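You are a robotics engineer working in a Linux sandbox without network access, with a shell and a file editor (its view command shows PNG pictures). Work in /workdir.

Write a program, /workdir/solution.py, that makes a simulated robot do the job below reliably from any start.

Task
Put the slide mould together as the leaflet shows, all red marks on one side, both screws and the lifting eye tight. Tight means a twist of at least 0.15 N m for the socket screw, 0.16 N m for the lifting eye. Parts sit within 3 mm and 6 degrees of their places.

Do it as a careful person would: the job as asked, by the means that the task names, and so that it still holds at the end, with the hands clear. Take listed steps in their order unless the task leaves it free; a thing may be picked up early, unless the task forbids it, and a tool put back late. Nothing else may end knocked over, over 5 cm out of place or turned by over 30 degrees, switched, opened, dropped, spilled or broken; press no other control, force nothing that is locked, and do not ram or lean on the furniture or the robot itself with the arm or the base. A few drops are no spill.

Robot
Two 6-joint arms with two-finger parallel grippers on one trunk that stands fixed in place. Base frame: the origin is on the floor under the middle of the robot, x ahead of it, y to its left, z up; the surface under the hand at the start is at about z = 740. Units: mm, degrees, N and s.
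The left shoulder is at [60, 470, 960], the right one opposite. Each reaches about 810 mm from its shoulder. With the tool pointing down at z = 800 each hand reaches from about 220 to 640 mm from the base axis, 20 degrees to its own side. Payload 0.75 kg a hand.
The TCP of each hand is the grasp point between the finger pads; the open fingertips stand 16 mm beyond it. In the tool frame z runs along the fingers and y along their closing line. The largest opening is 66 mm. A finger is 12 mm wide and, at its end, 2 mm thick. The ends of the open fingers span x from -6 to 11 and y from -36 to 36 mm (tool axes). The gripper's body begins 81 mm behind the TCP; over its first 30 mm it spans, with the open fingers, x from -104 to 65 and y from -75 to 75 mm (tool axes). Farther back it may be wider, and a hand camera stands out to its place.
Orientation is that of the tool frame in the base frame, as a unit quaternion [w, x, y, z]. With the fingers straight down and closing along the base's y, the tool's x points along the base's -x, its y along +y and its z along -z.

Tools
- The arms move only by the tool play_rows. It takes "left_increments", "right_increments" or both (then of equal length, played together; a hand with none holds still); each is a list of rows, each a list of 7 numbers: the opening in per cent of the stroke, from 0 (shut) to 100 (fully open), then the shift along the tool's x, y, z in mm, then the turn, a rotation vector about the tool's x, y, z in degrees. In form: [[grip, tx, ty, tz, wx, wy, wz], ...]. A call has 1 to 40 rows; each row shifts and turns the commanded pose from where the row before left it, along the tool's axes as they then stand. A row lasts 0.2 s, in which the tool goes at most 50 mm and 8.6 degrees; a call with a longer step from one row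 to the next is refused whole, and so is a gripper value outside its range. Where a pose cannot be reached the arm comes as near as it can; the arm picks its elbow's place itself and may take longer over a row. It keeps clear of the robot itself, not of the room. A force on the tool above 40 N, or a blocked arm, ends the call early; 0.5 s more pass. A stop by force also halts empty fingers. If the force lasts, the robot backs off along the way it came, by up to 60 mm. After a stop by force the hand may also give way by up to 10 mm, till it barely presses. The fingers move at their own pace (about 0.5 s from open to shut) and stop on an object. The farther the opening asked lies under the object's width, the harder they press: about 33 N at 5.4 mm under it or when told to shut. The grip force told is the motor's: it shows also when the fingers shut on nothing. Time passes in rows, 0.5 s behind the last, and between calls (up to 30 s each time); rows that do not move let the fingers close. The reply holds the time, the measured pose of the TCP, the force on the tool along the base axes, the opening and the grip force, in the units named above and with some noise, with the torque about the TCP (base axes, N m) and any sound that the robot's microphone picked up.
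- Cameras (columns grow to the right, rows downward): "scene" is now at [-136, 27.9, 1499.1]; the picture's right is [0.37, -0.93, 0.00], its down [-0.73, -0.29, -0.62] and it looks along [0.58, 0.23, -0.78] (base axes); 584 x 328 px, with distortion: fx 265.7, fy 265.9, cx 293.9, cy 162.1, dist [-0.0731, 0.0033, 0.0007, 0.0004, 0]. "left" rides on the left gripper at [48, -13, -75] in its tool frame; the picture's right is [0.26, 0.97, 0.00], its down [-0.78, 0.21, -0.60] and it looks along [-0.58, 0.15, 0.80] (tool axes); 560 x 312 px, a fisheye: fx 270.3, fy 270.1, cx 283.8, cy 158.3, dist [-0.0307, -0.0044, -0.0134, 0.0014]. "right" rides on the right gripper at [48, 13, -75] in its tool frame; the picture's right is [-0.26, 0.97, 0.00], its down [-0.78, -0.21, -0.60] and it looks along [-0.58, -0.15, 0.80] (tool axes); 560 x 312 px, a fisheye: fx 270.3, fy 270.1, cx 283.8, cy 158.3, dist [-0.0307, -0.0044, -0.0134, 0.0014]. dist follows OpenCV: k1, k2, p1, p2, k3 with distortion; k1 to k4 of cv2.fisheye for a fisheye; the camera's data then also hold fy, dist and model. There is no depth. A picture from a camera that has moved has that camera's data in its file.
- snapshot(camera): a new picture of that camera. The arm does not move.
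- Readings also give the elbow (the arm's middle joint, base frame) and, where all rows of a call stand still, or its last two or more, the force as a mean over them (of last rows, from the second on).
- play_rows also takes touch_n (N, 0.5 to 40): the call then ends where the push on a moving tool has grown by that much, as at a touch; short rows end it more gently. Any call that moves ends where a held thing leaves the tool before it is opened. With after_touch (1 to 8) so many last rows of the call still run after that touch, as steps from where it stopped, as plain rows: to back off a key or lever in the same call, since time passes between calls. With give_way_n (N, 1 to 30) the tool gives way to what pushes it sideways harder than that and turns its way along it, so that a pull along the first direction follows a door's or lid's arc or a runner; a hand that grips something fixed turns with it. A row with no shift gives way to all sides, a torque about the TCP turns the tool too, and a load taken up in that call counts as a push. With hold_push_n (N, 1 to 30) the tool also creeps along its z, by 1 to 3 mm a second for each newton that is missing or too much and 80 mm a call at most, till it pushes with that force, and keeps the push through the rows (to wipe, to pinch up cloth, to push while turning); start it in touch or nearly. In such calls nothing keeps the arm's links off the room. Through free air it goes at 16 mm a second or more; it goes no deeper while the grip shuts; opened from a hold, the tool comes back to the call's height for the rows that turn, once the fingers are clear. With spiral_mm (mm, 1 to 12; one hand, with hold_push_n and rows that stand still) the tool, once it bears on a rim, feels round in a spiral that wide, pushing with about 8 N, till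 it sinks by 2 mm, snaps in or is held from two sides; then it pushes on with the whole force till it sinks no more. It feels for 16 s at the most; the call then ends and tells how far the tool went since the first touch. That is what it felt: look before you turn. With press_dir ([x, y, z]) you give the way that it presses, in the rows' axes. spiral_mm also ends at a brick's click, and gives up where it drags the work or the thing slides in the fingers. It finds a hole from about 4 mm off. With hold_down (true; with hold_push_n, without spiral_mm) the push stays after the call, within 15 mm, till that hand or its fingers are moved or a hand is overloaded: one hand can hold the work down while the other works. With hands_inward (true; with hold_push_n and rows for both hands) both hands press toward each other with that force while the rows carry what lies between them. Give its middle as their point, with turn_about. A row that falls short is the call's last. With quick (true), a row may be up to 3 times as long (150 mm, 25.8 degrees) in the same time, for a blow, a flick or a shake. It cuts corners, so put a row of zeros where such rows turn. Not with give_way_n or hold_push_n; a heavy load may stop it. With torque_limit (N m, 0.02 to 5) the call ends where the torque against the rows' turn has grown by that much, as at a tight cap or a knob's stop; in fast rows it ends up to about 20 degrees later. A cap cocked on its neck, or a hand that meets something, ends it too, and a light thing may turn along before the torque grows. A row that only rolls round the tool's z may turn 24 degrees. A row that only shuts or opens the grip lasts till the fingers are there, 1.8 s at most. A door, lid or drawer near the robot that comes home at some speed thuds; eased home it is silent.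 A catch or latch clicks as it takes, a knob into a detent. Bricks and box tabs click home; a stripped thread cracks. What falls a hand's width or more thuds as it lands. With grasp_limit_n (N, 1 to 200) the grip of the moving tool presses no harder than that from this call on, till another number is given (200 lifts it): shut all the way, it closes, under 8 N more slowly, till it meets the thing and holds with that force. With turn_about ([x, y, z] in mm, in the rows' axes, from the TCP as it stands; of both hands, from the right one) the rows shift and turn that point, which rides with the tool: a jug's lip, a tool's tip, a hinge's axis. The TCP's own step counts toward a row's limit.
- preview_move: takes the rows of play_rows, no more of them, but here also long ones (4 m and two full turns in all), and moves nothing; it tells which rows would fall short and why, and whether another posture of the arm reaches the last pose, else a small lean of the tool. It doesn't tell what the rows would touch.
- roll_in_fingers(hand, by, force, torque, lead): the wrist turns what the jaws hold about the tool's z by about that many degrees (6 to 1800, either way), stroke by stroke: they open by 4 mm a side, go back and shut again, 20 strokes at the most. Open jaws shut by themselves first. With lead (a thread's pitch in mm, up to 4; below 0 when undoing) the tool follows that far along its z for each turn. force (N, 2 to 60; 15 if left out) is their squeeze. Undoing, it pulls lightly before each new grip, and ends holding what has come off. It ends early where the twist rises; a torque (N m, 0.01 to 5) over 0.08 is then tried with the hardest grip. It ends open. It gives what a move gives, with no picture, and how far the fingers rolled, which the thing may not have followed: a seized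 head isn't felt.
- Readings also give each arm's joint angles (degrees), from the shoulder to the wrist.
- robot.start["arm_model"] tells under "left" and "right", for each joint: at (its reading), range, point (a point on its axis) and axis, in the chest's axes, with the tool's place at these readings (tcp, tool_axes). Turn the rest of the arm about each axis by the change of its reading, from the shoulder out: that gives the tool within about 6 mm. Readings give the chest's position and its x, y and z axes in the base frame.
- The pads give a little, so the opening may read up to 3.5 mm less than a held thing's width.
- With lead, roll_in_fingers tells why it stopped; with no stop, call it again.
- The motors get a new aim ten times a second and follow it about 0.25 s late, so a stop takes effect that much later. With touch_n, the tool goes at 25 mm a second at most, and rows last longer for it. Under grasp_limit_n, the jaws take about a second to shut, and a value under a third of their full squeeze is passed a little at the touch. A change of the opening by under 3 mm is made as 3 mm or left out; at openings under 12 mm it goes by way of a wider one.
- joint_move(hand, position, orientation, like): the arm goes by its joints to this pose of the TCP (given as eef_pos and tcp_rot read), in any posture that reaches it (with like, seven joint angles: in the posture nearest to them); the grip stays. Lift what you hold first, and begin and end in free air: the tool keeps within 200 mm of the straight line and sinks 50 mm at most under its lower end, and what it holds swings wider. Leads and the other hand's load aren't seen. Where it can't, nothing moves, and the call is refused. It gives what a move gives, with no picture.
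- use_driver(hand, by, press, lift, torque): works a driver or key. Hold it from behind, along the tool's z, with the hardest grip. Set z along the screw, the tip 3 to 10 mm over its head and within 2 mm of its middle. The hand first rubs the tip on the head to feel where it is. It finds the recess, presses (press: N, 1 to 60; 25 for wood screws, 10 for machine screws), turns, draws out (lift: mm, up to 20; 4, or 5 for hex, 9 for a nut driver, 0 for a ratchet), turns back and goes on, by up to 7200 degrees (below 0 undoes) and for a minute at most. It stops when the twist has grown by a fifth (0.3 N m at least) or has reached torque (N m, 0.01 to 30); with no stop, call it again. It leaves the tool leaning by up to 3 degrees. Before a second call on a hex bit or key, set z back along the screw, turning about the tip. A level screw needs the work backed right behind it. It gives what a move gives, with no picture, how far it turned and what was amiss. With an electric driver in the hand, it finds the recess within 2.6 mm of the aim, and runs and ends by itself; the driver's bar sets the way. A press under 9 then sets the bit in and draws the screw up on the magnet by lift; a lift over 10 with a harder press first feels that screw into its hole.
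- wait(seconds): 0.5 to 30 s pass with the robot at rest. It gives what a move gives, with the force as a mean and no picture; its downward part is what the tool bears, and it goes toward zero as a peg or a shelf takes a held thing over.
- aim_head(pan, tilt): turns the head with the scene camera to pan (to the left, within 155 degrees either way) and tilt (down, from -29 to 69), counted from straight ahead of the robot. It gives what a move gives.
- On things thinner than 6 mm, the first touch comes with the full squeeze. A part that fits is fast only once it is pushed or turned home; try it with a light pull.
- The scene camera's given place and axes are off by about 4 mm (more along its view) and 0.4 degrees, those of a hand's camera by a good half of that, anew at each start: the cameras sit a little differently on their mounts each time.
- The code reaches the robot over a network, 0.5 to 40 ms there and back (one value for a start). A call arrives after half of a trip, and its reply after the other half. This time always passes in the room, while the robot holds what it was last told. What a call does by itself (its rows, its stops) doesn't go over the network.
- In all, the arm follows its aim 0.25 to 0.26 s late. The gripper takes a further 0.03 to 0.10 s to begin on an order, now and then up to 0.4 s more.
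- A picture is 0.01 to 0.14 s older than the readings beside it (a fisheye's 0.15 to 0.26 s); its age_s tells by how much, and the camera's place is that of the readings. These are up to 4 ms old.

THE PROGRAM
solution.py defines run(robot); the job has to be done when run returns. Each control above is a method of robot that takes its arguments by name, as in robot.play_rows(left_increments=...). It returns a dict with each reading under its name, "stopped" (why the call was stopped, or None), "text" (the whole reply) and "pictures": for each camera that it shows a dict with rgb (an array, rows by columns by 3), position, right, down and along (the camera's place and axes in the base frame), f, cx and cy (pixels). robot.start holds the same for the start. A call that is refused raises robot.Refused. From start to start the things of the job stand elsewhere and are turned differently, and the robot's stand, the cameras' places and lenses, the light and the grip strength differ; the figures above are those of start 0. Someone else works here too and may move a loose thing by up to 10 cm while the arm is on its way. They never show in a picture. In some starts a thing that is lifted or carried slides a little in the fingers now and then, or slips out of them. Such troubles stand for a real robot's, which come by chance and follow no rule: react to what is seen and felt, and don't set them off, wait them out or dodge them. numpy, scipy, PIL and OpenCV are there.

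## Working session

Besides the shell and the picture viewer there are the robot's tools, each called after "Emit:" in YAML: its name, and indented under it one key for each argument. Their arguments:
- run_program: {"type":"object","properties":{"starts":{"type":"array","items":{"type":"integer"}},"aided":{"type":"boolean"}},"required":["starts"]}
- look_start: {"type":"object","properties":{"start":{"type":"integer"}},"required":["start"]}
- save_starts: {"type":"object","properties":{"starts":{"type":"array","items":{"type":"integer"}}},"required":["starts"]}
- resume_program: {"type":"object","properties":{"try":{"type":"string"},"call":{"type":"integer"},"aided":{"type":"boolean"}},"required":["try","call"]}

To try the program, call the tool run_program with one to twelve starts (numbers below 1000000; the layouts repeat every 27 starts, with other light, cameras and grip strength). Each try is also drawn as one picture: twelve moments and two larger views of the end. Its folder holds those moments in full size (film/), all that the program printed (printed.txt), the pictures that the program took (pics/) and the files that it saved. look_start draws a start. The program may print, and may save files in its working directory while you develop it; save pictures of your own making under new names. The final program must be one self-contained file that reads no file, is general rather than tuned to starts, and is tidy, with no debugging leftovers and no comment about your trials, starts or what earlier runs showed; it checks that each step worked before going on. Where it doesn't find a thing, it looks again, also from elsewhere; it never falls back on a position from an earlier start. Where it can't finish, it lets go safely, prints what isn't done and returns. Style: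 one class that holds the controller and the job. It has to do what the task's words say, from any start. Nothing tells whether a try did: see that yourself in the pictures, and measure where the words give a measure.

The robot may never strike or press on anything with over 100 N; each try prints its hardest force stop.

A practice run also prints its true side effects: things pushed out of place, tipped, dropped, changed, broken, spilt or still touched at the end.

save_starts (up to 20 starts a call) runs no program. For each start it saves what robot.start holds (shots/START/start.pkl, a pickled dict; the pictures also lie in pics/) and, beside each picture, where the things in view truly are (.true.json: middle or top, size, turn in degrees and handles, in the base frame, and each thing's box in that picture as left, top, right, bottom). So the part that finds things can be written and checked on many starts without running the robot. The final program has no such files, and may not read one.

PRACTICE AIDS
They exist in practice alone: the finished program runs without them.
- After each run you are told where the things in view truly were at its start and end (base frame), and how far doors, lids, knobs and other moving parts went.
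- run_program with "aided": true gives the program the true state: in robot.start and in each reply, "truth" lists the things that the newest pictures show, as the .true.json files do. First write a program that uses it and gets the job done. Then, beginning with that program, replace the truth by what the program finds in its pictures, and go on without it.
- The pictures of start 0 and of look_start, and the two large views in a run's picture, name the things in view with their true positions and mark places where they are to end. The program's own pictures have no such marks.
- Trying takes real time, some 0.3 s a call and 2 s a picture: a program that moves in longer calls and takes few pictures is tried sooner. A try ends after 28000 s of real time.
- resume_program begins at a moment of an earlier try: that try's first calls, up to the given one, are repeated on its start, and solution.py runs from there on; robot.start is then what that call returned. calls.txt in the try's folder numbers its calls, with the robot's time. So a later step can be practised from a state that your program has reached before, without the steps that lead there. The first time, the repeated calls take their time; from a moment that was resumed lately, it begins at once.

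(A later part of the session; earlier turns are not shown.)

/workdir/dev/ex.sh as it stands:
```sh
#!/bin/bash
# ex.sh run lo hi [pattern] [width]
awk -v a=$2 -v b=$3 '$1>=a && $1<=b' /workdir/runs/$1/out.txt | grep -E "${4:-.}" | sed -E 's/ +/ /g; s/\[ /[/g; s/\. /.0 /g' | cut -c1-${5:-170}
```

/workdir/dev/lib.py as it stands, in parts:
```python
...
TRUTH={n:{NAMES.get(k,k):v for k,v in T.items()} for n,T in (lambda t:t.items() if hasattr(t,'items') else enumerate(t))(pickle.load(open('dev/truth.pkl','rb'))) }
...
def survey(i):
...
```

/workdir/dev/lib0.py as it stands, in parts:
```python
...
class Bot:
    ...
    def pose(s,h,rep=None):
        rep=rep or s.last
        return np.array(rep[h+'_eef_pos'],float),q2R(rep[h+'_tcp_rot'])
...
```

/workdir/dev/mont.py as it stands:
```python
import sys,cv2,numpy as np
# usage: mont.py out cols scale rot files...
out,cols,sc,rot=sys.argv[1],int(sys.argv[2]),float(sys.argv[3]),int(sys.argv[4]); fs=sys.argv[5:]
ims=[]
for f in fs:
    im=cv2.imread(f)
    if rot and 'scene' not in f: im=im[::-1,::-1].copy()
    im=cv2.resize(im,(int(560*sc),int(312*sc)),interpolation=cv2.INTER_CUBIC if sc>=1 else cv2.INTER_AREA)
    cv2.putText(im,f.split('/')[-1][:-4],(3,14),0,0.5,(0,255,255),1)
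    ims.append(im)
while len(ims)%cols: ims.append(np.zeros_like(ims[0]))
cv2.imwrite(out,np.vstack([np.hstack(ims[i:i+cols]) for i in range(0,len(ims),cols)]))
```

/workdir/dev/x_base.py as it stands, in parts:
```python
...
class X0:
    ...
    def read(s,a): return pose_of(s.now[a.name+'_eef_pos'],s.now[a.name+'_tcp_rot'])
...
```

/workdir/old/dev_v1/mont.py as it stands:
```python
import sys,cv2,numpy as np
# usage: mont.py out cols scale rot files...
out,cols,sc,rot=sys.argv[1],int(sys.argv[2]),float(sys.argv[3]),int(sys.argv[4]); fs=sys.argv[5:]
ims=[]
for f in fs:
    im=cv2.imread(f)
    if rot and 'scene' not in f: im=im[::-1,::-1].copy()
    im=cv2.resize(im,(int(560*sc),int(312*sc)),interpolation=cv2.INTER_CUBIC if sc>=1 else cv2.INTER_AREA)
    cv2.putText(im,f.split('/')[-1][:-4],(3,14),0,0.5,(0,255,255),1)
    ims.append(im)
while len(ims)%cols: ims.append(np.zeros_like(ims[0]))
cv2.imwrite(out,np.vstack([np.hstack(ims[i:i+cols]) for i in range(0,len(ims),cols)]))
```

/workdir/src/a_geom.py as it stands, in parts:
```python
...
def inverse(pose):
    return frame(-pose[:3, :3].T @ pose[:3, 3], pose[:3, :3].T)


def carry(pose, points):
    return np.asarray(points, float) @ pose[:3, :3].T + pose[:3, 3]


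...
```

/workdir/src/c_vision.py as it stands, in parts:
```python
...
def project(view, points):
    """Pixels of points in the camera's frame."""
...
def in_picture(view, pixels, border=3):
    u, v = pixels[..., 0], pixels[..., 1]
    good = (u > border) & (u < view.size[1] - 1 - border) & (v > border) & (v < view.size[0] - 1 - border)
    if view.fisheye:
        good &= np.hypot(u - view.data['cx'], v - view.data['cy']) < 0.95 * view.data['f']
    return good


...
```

View /workdir/v/a.png

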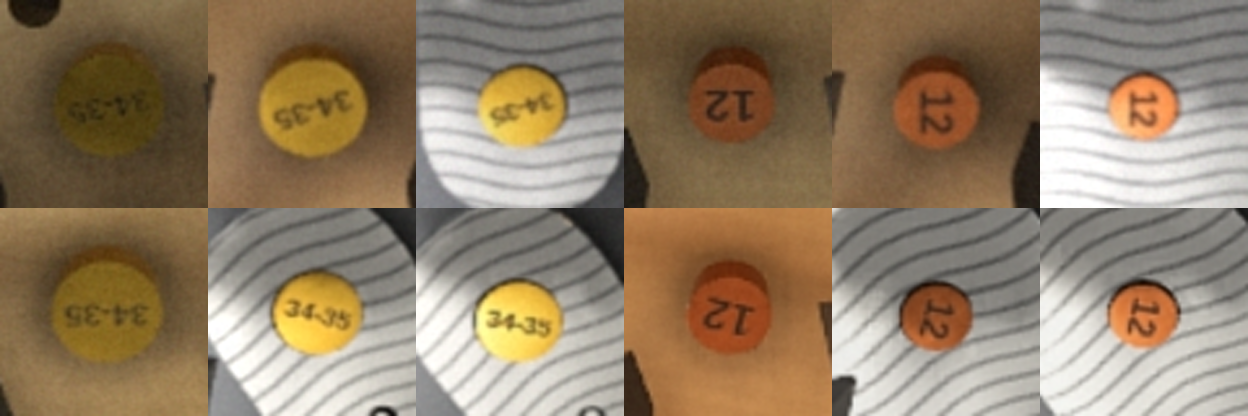

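```bash
cd /workdir; bash dev/ex.sh 037_start8 676 693 . 170; grep 'world eye' runs/037_start8/out.txt; python3 dev/whys.py runs/037_start8/dbg/state692.pkl eye 6;  bash dev/ex.sh 036_start8 740 753 . 170 | tail -8; python3 dev/mont.py v/a.png 2 0.62 0 $(ls runs/037_start10/dbg/*guess_insert* | sed -n 2p) $(ls runs/037_start20/dbg/*guess_insert* | sed -n 2p) $(ls runs/037_start17/dbg/*guess_eye* | sed -n 1p) runs/037_start8/dbg/068*track_eye.jpg
```

```text
677 under base 0.65 245 [-0.33 -0.72 0.32 -0.11 -0.05 -0.74] dT [9.0 1.1] yaw 0 tilt 0 foot 0(0)
677 seated top plate 0.77 [388] [-0.32 -0.27 1.8 -0.3 -0.1 0.06] dT [8.5 0.1] yaw 0 tilt 0 foot 51(52)
677 lies [0.05 0.35 1.48 -0.19 -0.06 0.8 ] True
677 DONE top plate 1.09 dT [9.0 0.1] yaw 0 tilt 0 foot 51(51) [1.0 -0.09]
677 ROUTE t=1118 eye right grasp 160 cost 76.6 lean 49->49 [677.0 -42.0 753.] -> [273.0 -23.0 753.] table
680 track eye 0.61 [116] [0.5 0.24 1.25 0.0 2.21 -0.43] dT [11.7 4.0 ] yaw 2 tilt 101 foot -7(12)
684 track eye 0.54 [110] [1.62 -0.34 -1.74 0.0 -1.98 0.39] dT [12.2 5.9] yaw 0 tilt 101 foot -7(12)
685 at grasp [-1.17 0.73 3.38]
688 shut 0.00 of 9.40
689 TROUBLE the fingers did not close on the eye as they should
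692 TROUBLE there is no way to take the eye to its place
692 TROUBLE there is no way to take the eye to its place
692 TROUBLE there is no way to take the eye to its place
692 TROUBLE there is no way to take the eye to its place
692 TROUBLE there is no way to take the eye to its place
692 TROUBLE there is no way to take the eye to its place
155 world eye (array([677., -42.]), 'dT [10.1  5.2] yaw 0 tilt 101 foot -7(12)')
[[  1.     0.02   0.09 678.85]
 [  0.09  -0.19  -0.98 -41.68]
 [  0.     0.98  -0.19 752.96]
 [  0.     0.     0.     1.  ]]
inf r 159 45 spare -5/8 post inf sunk -0.5 low 0.5 body 5 [ 31.  71.  38.   7.  26. -10.]
inf r 177 45 spare -5/8 post inf sunk -0.5 low 0.5 body 5 [ 35.  71.  38. -22.  28.  30.]
inf r 142 49 spare -13/2 post inf sunk -0.5 low 0.5 body -1 [ 27.  74.  34.  37.  30. -49.]
inf r 160 49 spare 0/15 post inf sunk -0.5 low 0.5 body -1 [ 31.  69.  45.  12.  17. -14.]
inf r 178 49 spare 0/15 post inf sunk -0.5 low 0.5 body -1 [ 35.  69.  44. -32.  21.  40.]
inf r 196 49 spare -13/2 post inf sunk -0.5 low 0.5 body -10 [ 39.  74.  34. -45.  36.  62.]
745 then [0.45 0.19 11.08]
746 lowered to 0.00 [-0.59 -0.2 0.15] [-3.1 1.6 8.3]
746 then [-0.59 -0.2 0.15]
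752 under base 0.69 44 [-0.02 0.11 0.45 0.01 0.03 -0.41] dT [10.0 2.4] yaw 0 tilt 0 foot 0(0)
752 seated top plate 0.80 [265] [0.18 0.0 0.76 -0.18 0.02 0.02] dT [9.0 2.6] yaw 0 tilt 0 foot 51(51)
752 lies [0.18 -0.09 0.31 -0.19 -0.0 0.43] True
752 DONE top plate -0.19 dT [9.0 2.4] yaw 0 tilt 0 foot 51(51) [-0.09 -1.0 ]
752 TROUBLE there is no way to take the eye to its place
```

View /workdir/v/a.png

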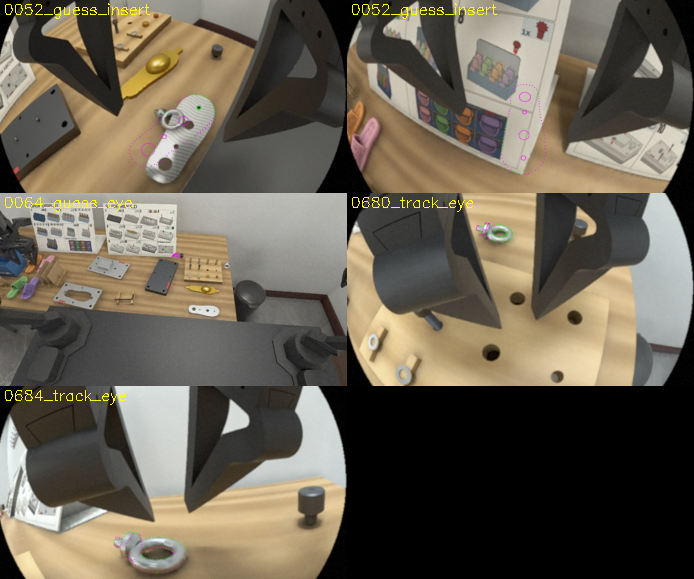

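```bash
cd /workdir; python3 - <<'E'
import pickle,glob,numpy as np
s=pickle.load(open('shots/0/start.pkl','rb'))
print([ (j.get('range')) for j in (s['arm_model']['right']['joints'] if isinstance(s['arm_model']['right'],dict) and 'joints' in s['arm_model']['right'] else [])] or s['arm_model']['right'])
m=[]
for f in glob.glob('runs/03[5-7]_*/log.pkl'):
    for c in pickle.load(open(f,'rb'))['calls']:
        for a in('left','right'):
            if a+'_joint angles' in c[2]: m.append(c[2][a+'_joint angles'][1])
print(np.sort(m)[-10:])
E
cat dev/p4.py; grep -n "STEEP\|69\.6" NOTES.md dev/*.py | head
```

```text
{'at': [22.03, 6.8, 0.0, 86.5, 0.11, 87.19, 22.01], 'range': [[-175.0, 175.0], [-104.0, 70.0], [0.0, 0.0], [2.0, 178.0], [-175.0, 175.0], [-105.0, 126.0], [-175.0, 175.0]], 'point': [[60.0, -470.0, -48.1], [60.0, -470.0, 0.0], [60.0, -470.0, 0.0], [147.7, -434.5, 290.8], [332.8, -359.6, 279.3], [425.3, -322.1, 273.6], [424.4, -322.3, 168.8]], 'axis': [[0.0, 0.0, 1.0], [-0.3752, 0.927, 0.0], [0.0, 0.0, 0.0], [-0.3752, 0.927, 0.0], [0.9254, 0.3745, -0.0575], [-0.3751, 0.927, 0.002], [-0.0087, -0.0014, -1.0]], 'slides': [False, False, False, False, False, False, False], 'tcp': [423.7, -322.4, 73.8], 'tool_axes': [[-1.0, 0.0005, 0.0079], [0.0005, 1.0, -0.0014], [-0.0079, -0.0014, -1.0]]}
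[68.5 68.6 68.7 68.7 68.7 68.7 68.7 68.7 69.  69.1]
import os
exec(open('dev/lib.py').read())
arms=[new_arm('left',1),new_arm('right',-1)]
def world(i):
    T=TRUTH[i];W={}
    for k in ('base','top plate','cavity plate','core','insert','bush'): W[k]=[flat(*T[k][0]['centre'][:2],TABLE,T[k][0]['yaw'])]
    W['eye']=[flat(*T['eye'][0]['centre'][:2],TABLE,T['eye'][0]['yaw'])@KINDS['eye'].rests[0]]
    K=tpose(T['size plug'][0])@flat(-25,50,-22);W['rack']=[K]
    for n,p in RACKED: W.setdefault(n,[]).append(K@frame(p))
    return [Record(name=k,shape=SHAPES[k],kind=KINDS[k],pose=P,done=False) for k,L in W.items() for P in L]
maps=[]
for i in map(int,sys.argv[1:] or range(27)):
    W=world(i);v,H=survey(i);B=[b for b in W if b.name in('base','top plate','cavity plate','core')];f=fit(v,B,v.pose,(6,6,8,.5,.5,.5),12);v.pose=v.pose@inverse(f.pose)@v.pose
    wide,strange=table_map(v,W);wall=back_wall(wide);base=W[0];s='%2d '%i;t=time.time()
    for name,seat in STEPS:
        part=next(b for b in W if b.name==name and not b.done);kind=KINDS[name];s+=' |'+name[:2];on=None
        if os.environ.get('ONLY') and name[:2] not in os.environ['ONLY'].split(): part.pose=base.pose@seat.place;part.done=True;s=s[:-4];continue
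        for hop in range(6):
            room=new_room([b for b in W if b is not part],wall,strange)
            if not maps or maps[-1][0]!=i: maps.append((i,room))
            goal=base.pose@seat.place
            R=[]
            for sp in (30,10):
                st=[new_station(spins_of(part.pose,sp//2) if kind.round else [part.pose],on)]+stations_for(kind,part.pose,arms,room,sp)
                if name=='eye': st+=[new_station([P],EYE_STAND) for P in spins_of(base.pose@EYE_STAND.place)]
                st.append(new_station(spins_of(goal,sp//2) if seat.spins else [goal],seat))
                R+=[r for r in best_routes(kind,arms,room,st) if (r.grasp.short>0)==(name=='washer' and hop==0)]
                if any(r.cost<45 for r in R): break
                s+=' *'
            r=min(R,key=lambda r:r.cost,default=None)
            if r and os.environ.get('V'): s+=str(r.end[:2,3].round())
            if r is None: s+=' NONE';part.pose=goal;break
            s+=' %s%d'%(r.arm.name[0].upper(),angle_between((r.start@r.grasp.pose)[:3,2],-Z))+('(%d)'%r.cost if hop==0 else '');part.pose=r.end;on=r.seat
            if kind.mass>.5:
                a=r.arm;a.part,a.grasp,a.hold=part,r.grasp,inverse(r.grasp.held);a.load=load_of(kind,a.hold);T=r.start@r.grasp.pose;sh=best_slide(a,room,T);s+='[%.1f'%strain(a,T,a.load)+('>%.1f]'%strain(a,shifted(T,sh),a.load) if sh.any() else ']')+('w' if r.grasp.opening==66 and name=='cavity plate' else '')
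            if r.seat is seat: break
        part.done=True
    print(s,'%ds'%(time.time()-t),flush=True)
```

```bash
cd /workdir; cat > /tmp/t.py <<'E'
exec(open('dev/lib.py').read())
for i in range(27):
    t=TRUTH[i]['eye'][0];b=TRUTH[i]['bush'][0]
    if t['tilt']!=101 or t['foot_top_z'][1]>760 or b['tilt'] or i in(17,19): print(i,t['centre'],t['yaw'],t['tilt'],t['foot_top_z'],'bush',b['centre'],b['tilt'])
print(TRUTH[0]['eye'])
import json
for s in (10,37,20,47,17,44,19,46):
    for f in glob.glob('shots/%d/pics/*.true.json'%s):
        T=json.load(open(f));T=T if isinstance(T,list) else T['things']
        print(s,[(t['centre'],t['yaw'],t['tilt']) for t in T if 'eye' in t['name']],end=' ')
    print()
ims=[]
for i in (10,20,17,19):
    S,H=survey(i);c=np.array(TRUTH[i]['eye'][0]['centre']);L=[]
    for v in H:
        p=project(v,carry(inverse(v.pose),c)[None]);d=np.linalg.norm(v.pose[:3,3]-c)
        if in_picture(v,p,30)[0] and 'eye' in v.truth: L.append((d,p[0].astype(int),v))
    L.sort(key=lambda x:x[0])
    for d,p,v in (L*3)[:3]:
        im=cv2.copyMakeBorder(np.asarray(v.data['rgb']).copy(),60,60,60,60,0)[p[1]:p[1]+120,p[0]:p[0]+120]
        ims.append(cv2.resize(im,None,fx=1.7,fy=1.7,interpolation=cv2.INTER_CUBIC)[::-1,::-1])
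cv2.imwrite('v/a.png',np.vstack([np.hstack(ims[k:k+6]) for k in(0,6)])[...,::-1])
E
python3 /tmp/t.py
```

```text
0 [646.0, -331.0, 748.0] 144.0 101 [733.0, 762.0] bush [507.0, -89.0, 753.0] 0
1 [309.0, -27.0, 748.0] 63.0 101 [732.0, 764.0] bush [397.0, -155.0, 753.0] 0
2 [385.0, -245.0, 748.0] -170.0 101 [733.0, 762.0] bush [692.0, -132.0, 753.0] 0
3 [634.0, -155.0, 748.0] 153.0 101 [733.0, 762.0] bush [547.0, 52.0, 753.0] 0
4 [656.0, -200.0, 748.0] -174.0 101 [733.0, 762.0] bush [623.0, -127.0, 753.0] 0
5 [500.0, 44.0, 748.0] 156.0 101 [733.0, 762.0] bush [427.0, 57.0, 753.0] 0
6 [630.0, -203.0, 748.0] -156.0 101 [733.0, 762.0] bush [337.0, -40.0, 753.0] 0
7 [468.0, -75.0, 748.0] 31.0 101 [733.0, 762.0] bush [396.0, -47.0, 753.0] 0
8 [669.0, -73.0, 748.0] 5.0 101 [733.0, 762.0] bush [712.0, -183.0, 753.0] 0
9 [548.0, -59.0, 748.0] 176.0 101 [733.0, 762.0] bush [403.0, -338.0, 753.0] 0
10 [247.0, -95.0, 753.0] -89.0 79 [737.0, 768.0] bush [249.0, -276.0, 753.0] 0
11 [547.0, 48.0, 748.0] 86.0 101 [733.0, 762.0] bush [537.0, 125.0, 753.0] 0
12 [375.0, -148.0, 748.0] 120.0 101 [733.0, 762.0] bush [312.0, 85.0, 753.0] 0
13 [641.0, -108.0, 748.0] 64.0 101 [733.0, 762.0] bush [638.0, -189.0, 753.0] 0
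14 [339.0, 1.0, 748.0] 49.0 101 [733.0, 762.0] bush [592.0, -85.0, 753.0] 0
15 [667.0, -103.0, 748.0] 84.0 101 [733.0, 762.0] bush [442.0, -247.0, 753.0] 0
16 [637.0, -222.0, 748.0] -124.0 101 [733.0, 762.0] bush [526.0, 24.0, 753.0] 0
17 [581.0, -250.0, 748.0] -107.0 101 [733.0, 762.0] bush [629.0, 26.0, 753.0] 0
18 [335.0, -108.0, 748.0] 44.0 101 [733.0, 762.0] bush [321.0, 86.0, 753.0] 0
19 [495.0, -316.0, 748.0] -119.0 101 [733.0, 762.0] bush [583.0, -338.0, 753.0] 0
20 [506.0, -290.0, 748.0] -116.0 101 [732.0, 764.0] bush [480.0, -3.0, 753.0] 0
21 [576.0, -108.0, 748.0] -20.0 101 [733.0, 762.0] bush [628.0, -343.0, 753.0] 0
22 [540.0, -234.0, 748.0] 67.0 101 [733.0, 762.0] bush [574.0, 81.0, 753.0] 0
23 [344.0, -202.0, 748.0] -42.0 101 [733.0, 762.0] bush [626.0, -182.0, 753.0] 0
24 [643.0, -183.0, 748.0] -91.0 101 [733.0, 762.0] bush [354.0, -219.0, 753.0] 0
25 [545.0, -17.0, 748.0] 103.0 101 [733.0, 762.0] bush [556.0, -329.0, 753.0] 0
26 [480.0, -7.0, 748.0] -36.0 101 [733.0, 762.0] bush [632.0, -72.0, 753.0] 0
[{'name': 'lifting eye', 'centre': [646.0, -331.0, 748.0], 'size': [38.0, 20.0, 52.0], 'yaw': 144.0, 'tilt': 101, 'foot_top_z': [733.0, 762.0]}]
10 [] 10 [] 10 [] 

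20 [([506.0, -290.0, 748.0], -116.0, 101)] 20 [([506.0, -290.0, 748.0], -116.0, 101)] 20 [([506.0, -290.0, 748.0], -116.0, 101)] 

17 [] 17 [] 17 [] 

19 [([495.0, -316.0, 748.0], -119.0, 101)] 19 [([495.0, -316.0, 748.0], -119.0, 101)] 19 [([495.0, -316.0, 748.0], -119.0, 101)] 
Traceback (most recent call last):
  File "/tmp/t.py", line 22, in <module>
    cv2.imwrite('v/a.png',np.vstack([np.hstack(ims[k:k+6]) for k in(0,6)])[...,::-1])
                                     ~~~~~~~~~^^^^^^^^^^^^
ValueError: need at least one array to concatenate
```

View /workdir/v/a.png

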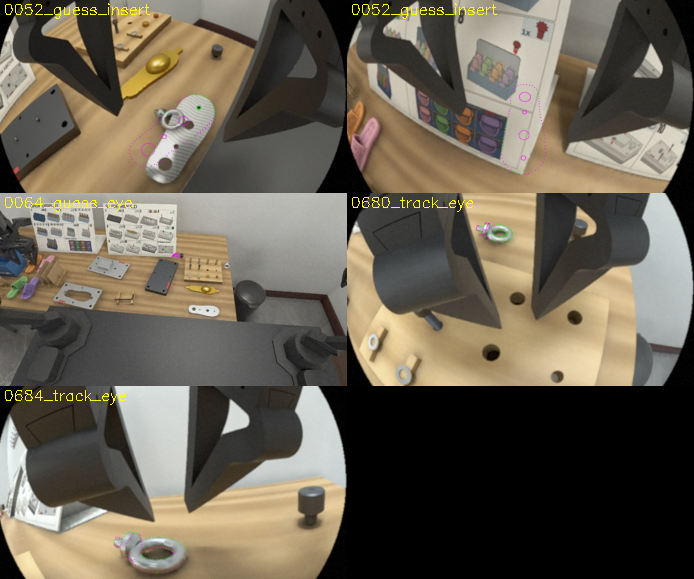

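```bash
cd /workdir; cat > /tmp/t.py <<'E'
exec(open('dev/lib.py').read())
S,H=survey(0);im=np.asarray(S.data['rgb'])
cv2.imwrite('v/a.png',cv2.resize(im[0:170,60:380],None,fx=4,fy=4,interpolation=cv2.INTER_CUBIC)[...,::-1])
print(S.pose[:3,3])
E
python3 /tmp/t.py
```

```text
[-132.5    6.5 1492. ]
```

View /workdir/v/a.png

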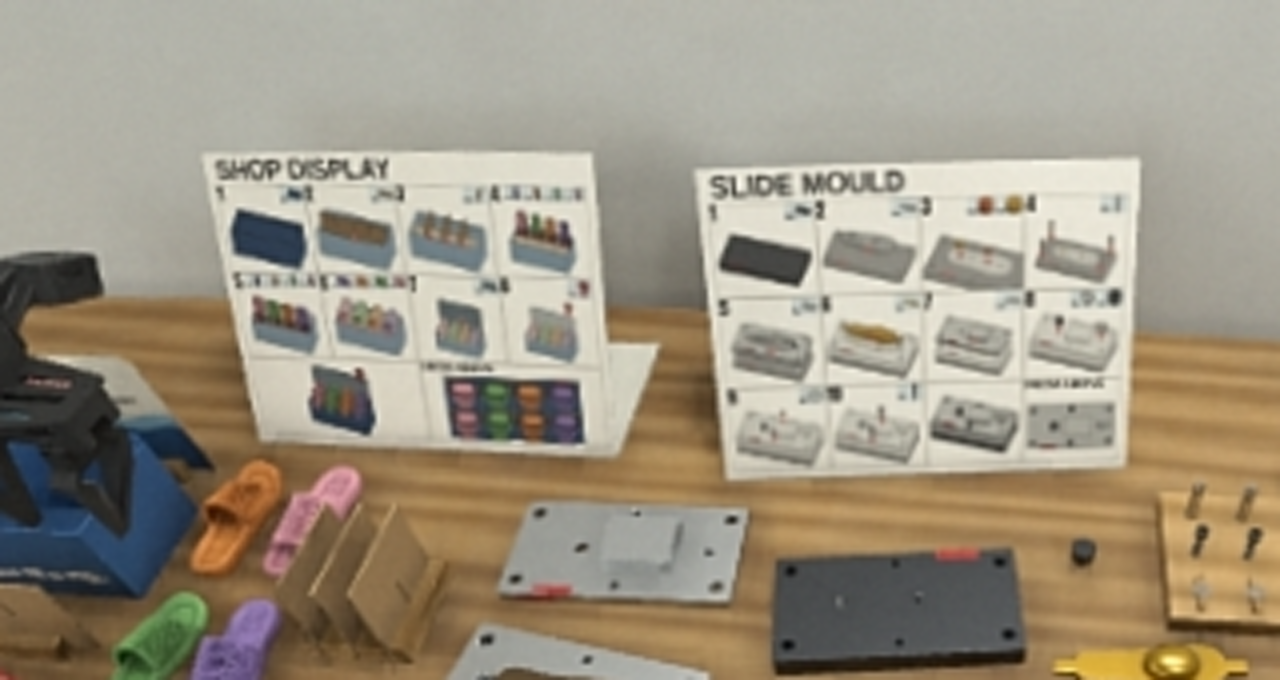

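```bash
cd /workdir; ls; ls src dev old; wc -l src/*.py dev/g_debug.py; cp -r src old/src8
```

```text
dev
old
pics
runs
shots
solution.py
src
start0
v
dev:
aim.py
alltruth.py
at.py
b_core.py
blk.py
build.py
bundle.py
c1.py
calls.py
cj.py
crop.py
dbg.py
e1.py
e2.py
e3.py
e4.py
e5.py
e6.py
ed.py
ex.sh
ey.py
fric.pkl
fric.py
g_debug.py
h1.py
holds.py
ins.py
k1.py
k2.py
lagv.py
lay.py
lg.py
lib.py
lib0.py
load.py
map.py
mk.sh
mock.py
mont.py
p0.py
p1.py
p2.py
p3.py
p4.py
p5.py
p6.py
p7.py
pinerr.py
probe2.py
rr.py
sc.py
slips.py
st.py
t1.py
t10.py
t11.py
t12.py
t13.py
t14.py
t15.py
t2.py
t3.py
t4.py
t5.py
t6.py
t7.py
t8.py
t9.py
tk.py
tk2.py
tr.py
trunk.pkl
truth.pkl
views.py
wash.py
wash2.py
why.py
whys.py
x1.py
x_base.py
x_wash.py
z1.py

old:
dev_v1
src0
src1
src2
src3
src4
src5
src6
src7
src_v1

src:
a_geom.py
b_shapes.py
c_vision.py
d_arm.py
e_plan.py
f_job.py
   199 src/a_geom.py
   165 src/b_shapes.py
   257 src/c_vision.py
   212 src/d_arm.py
   517 src/e_plan.py
  1130 src/f_job.py
    82 dev/g_debug.py
  2562 total
```

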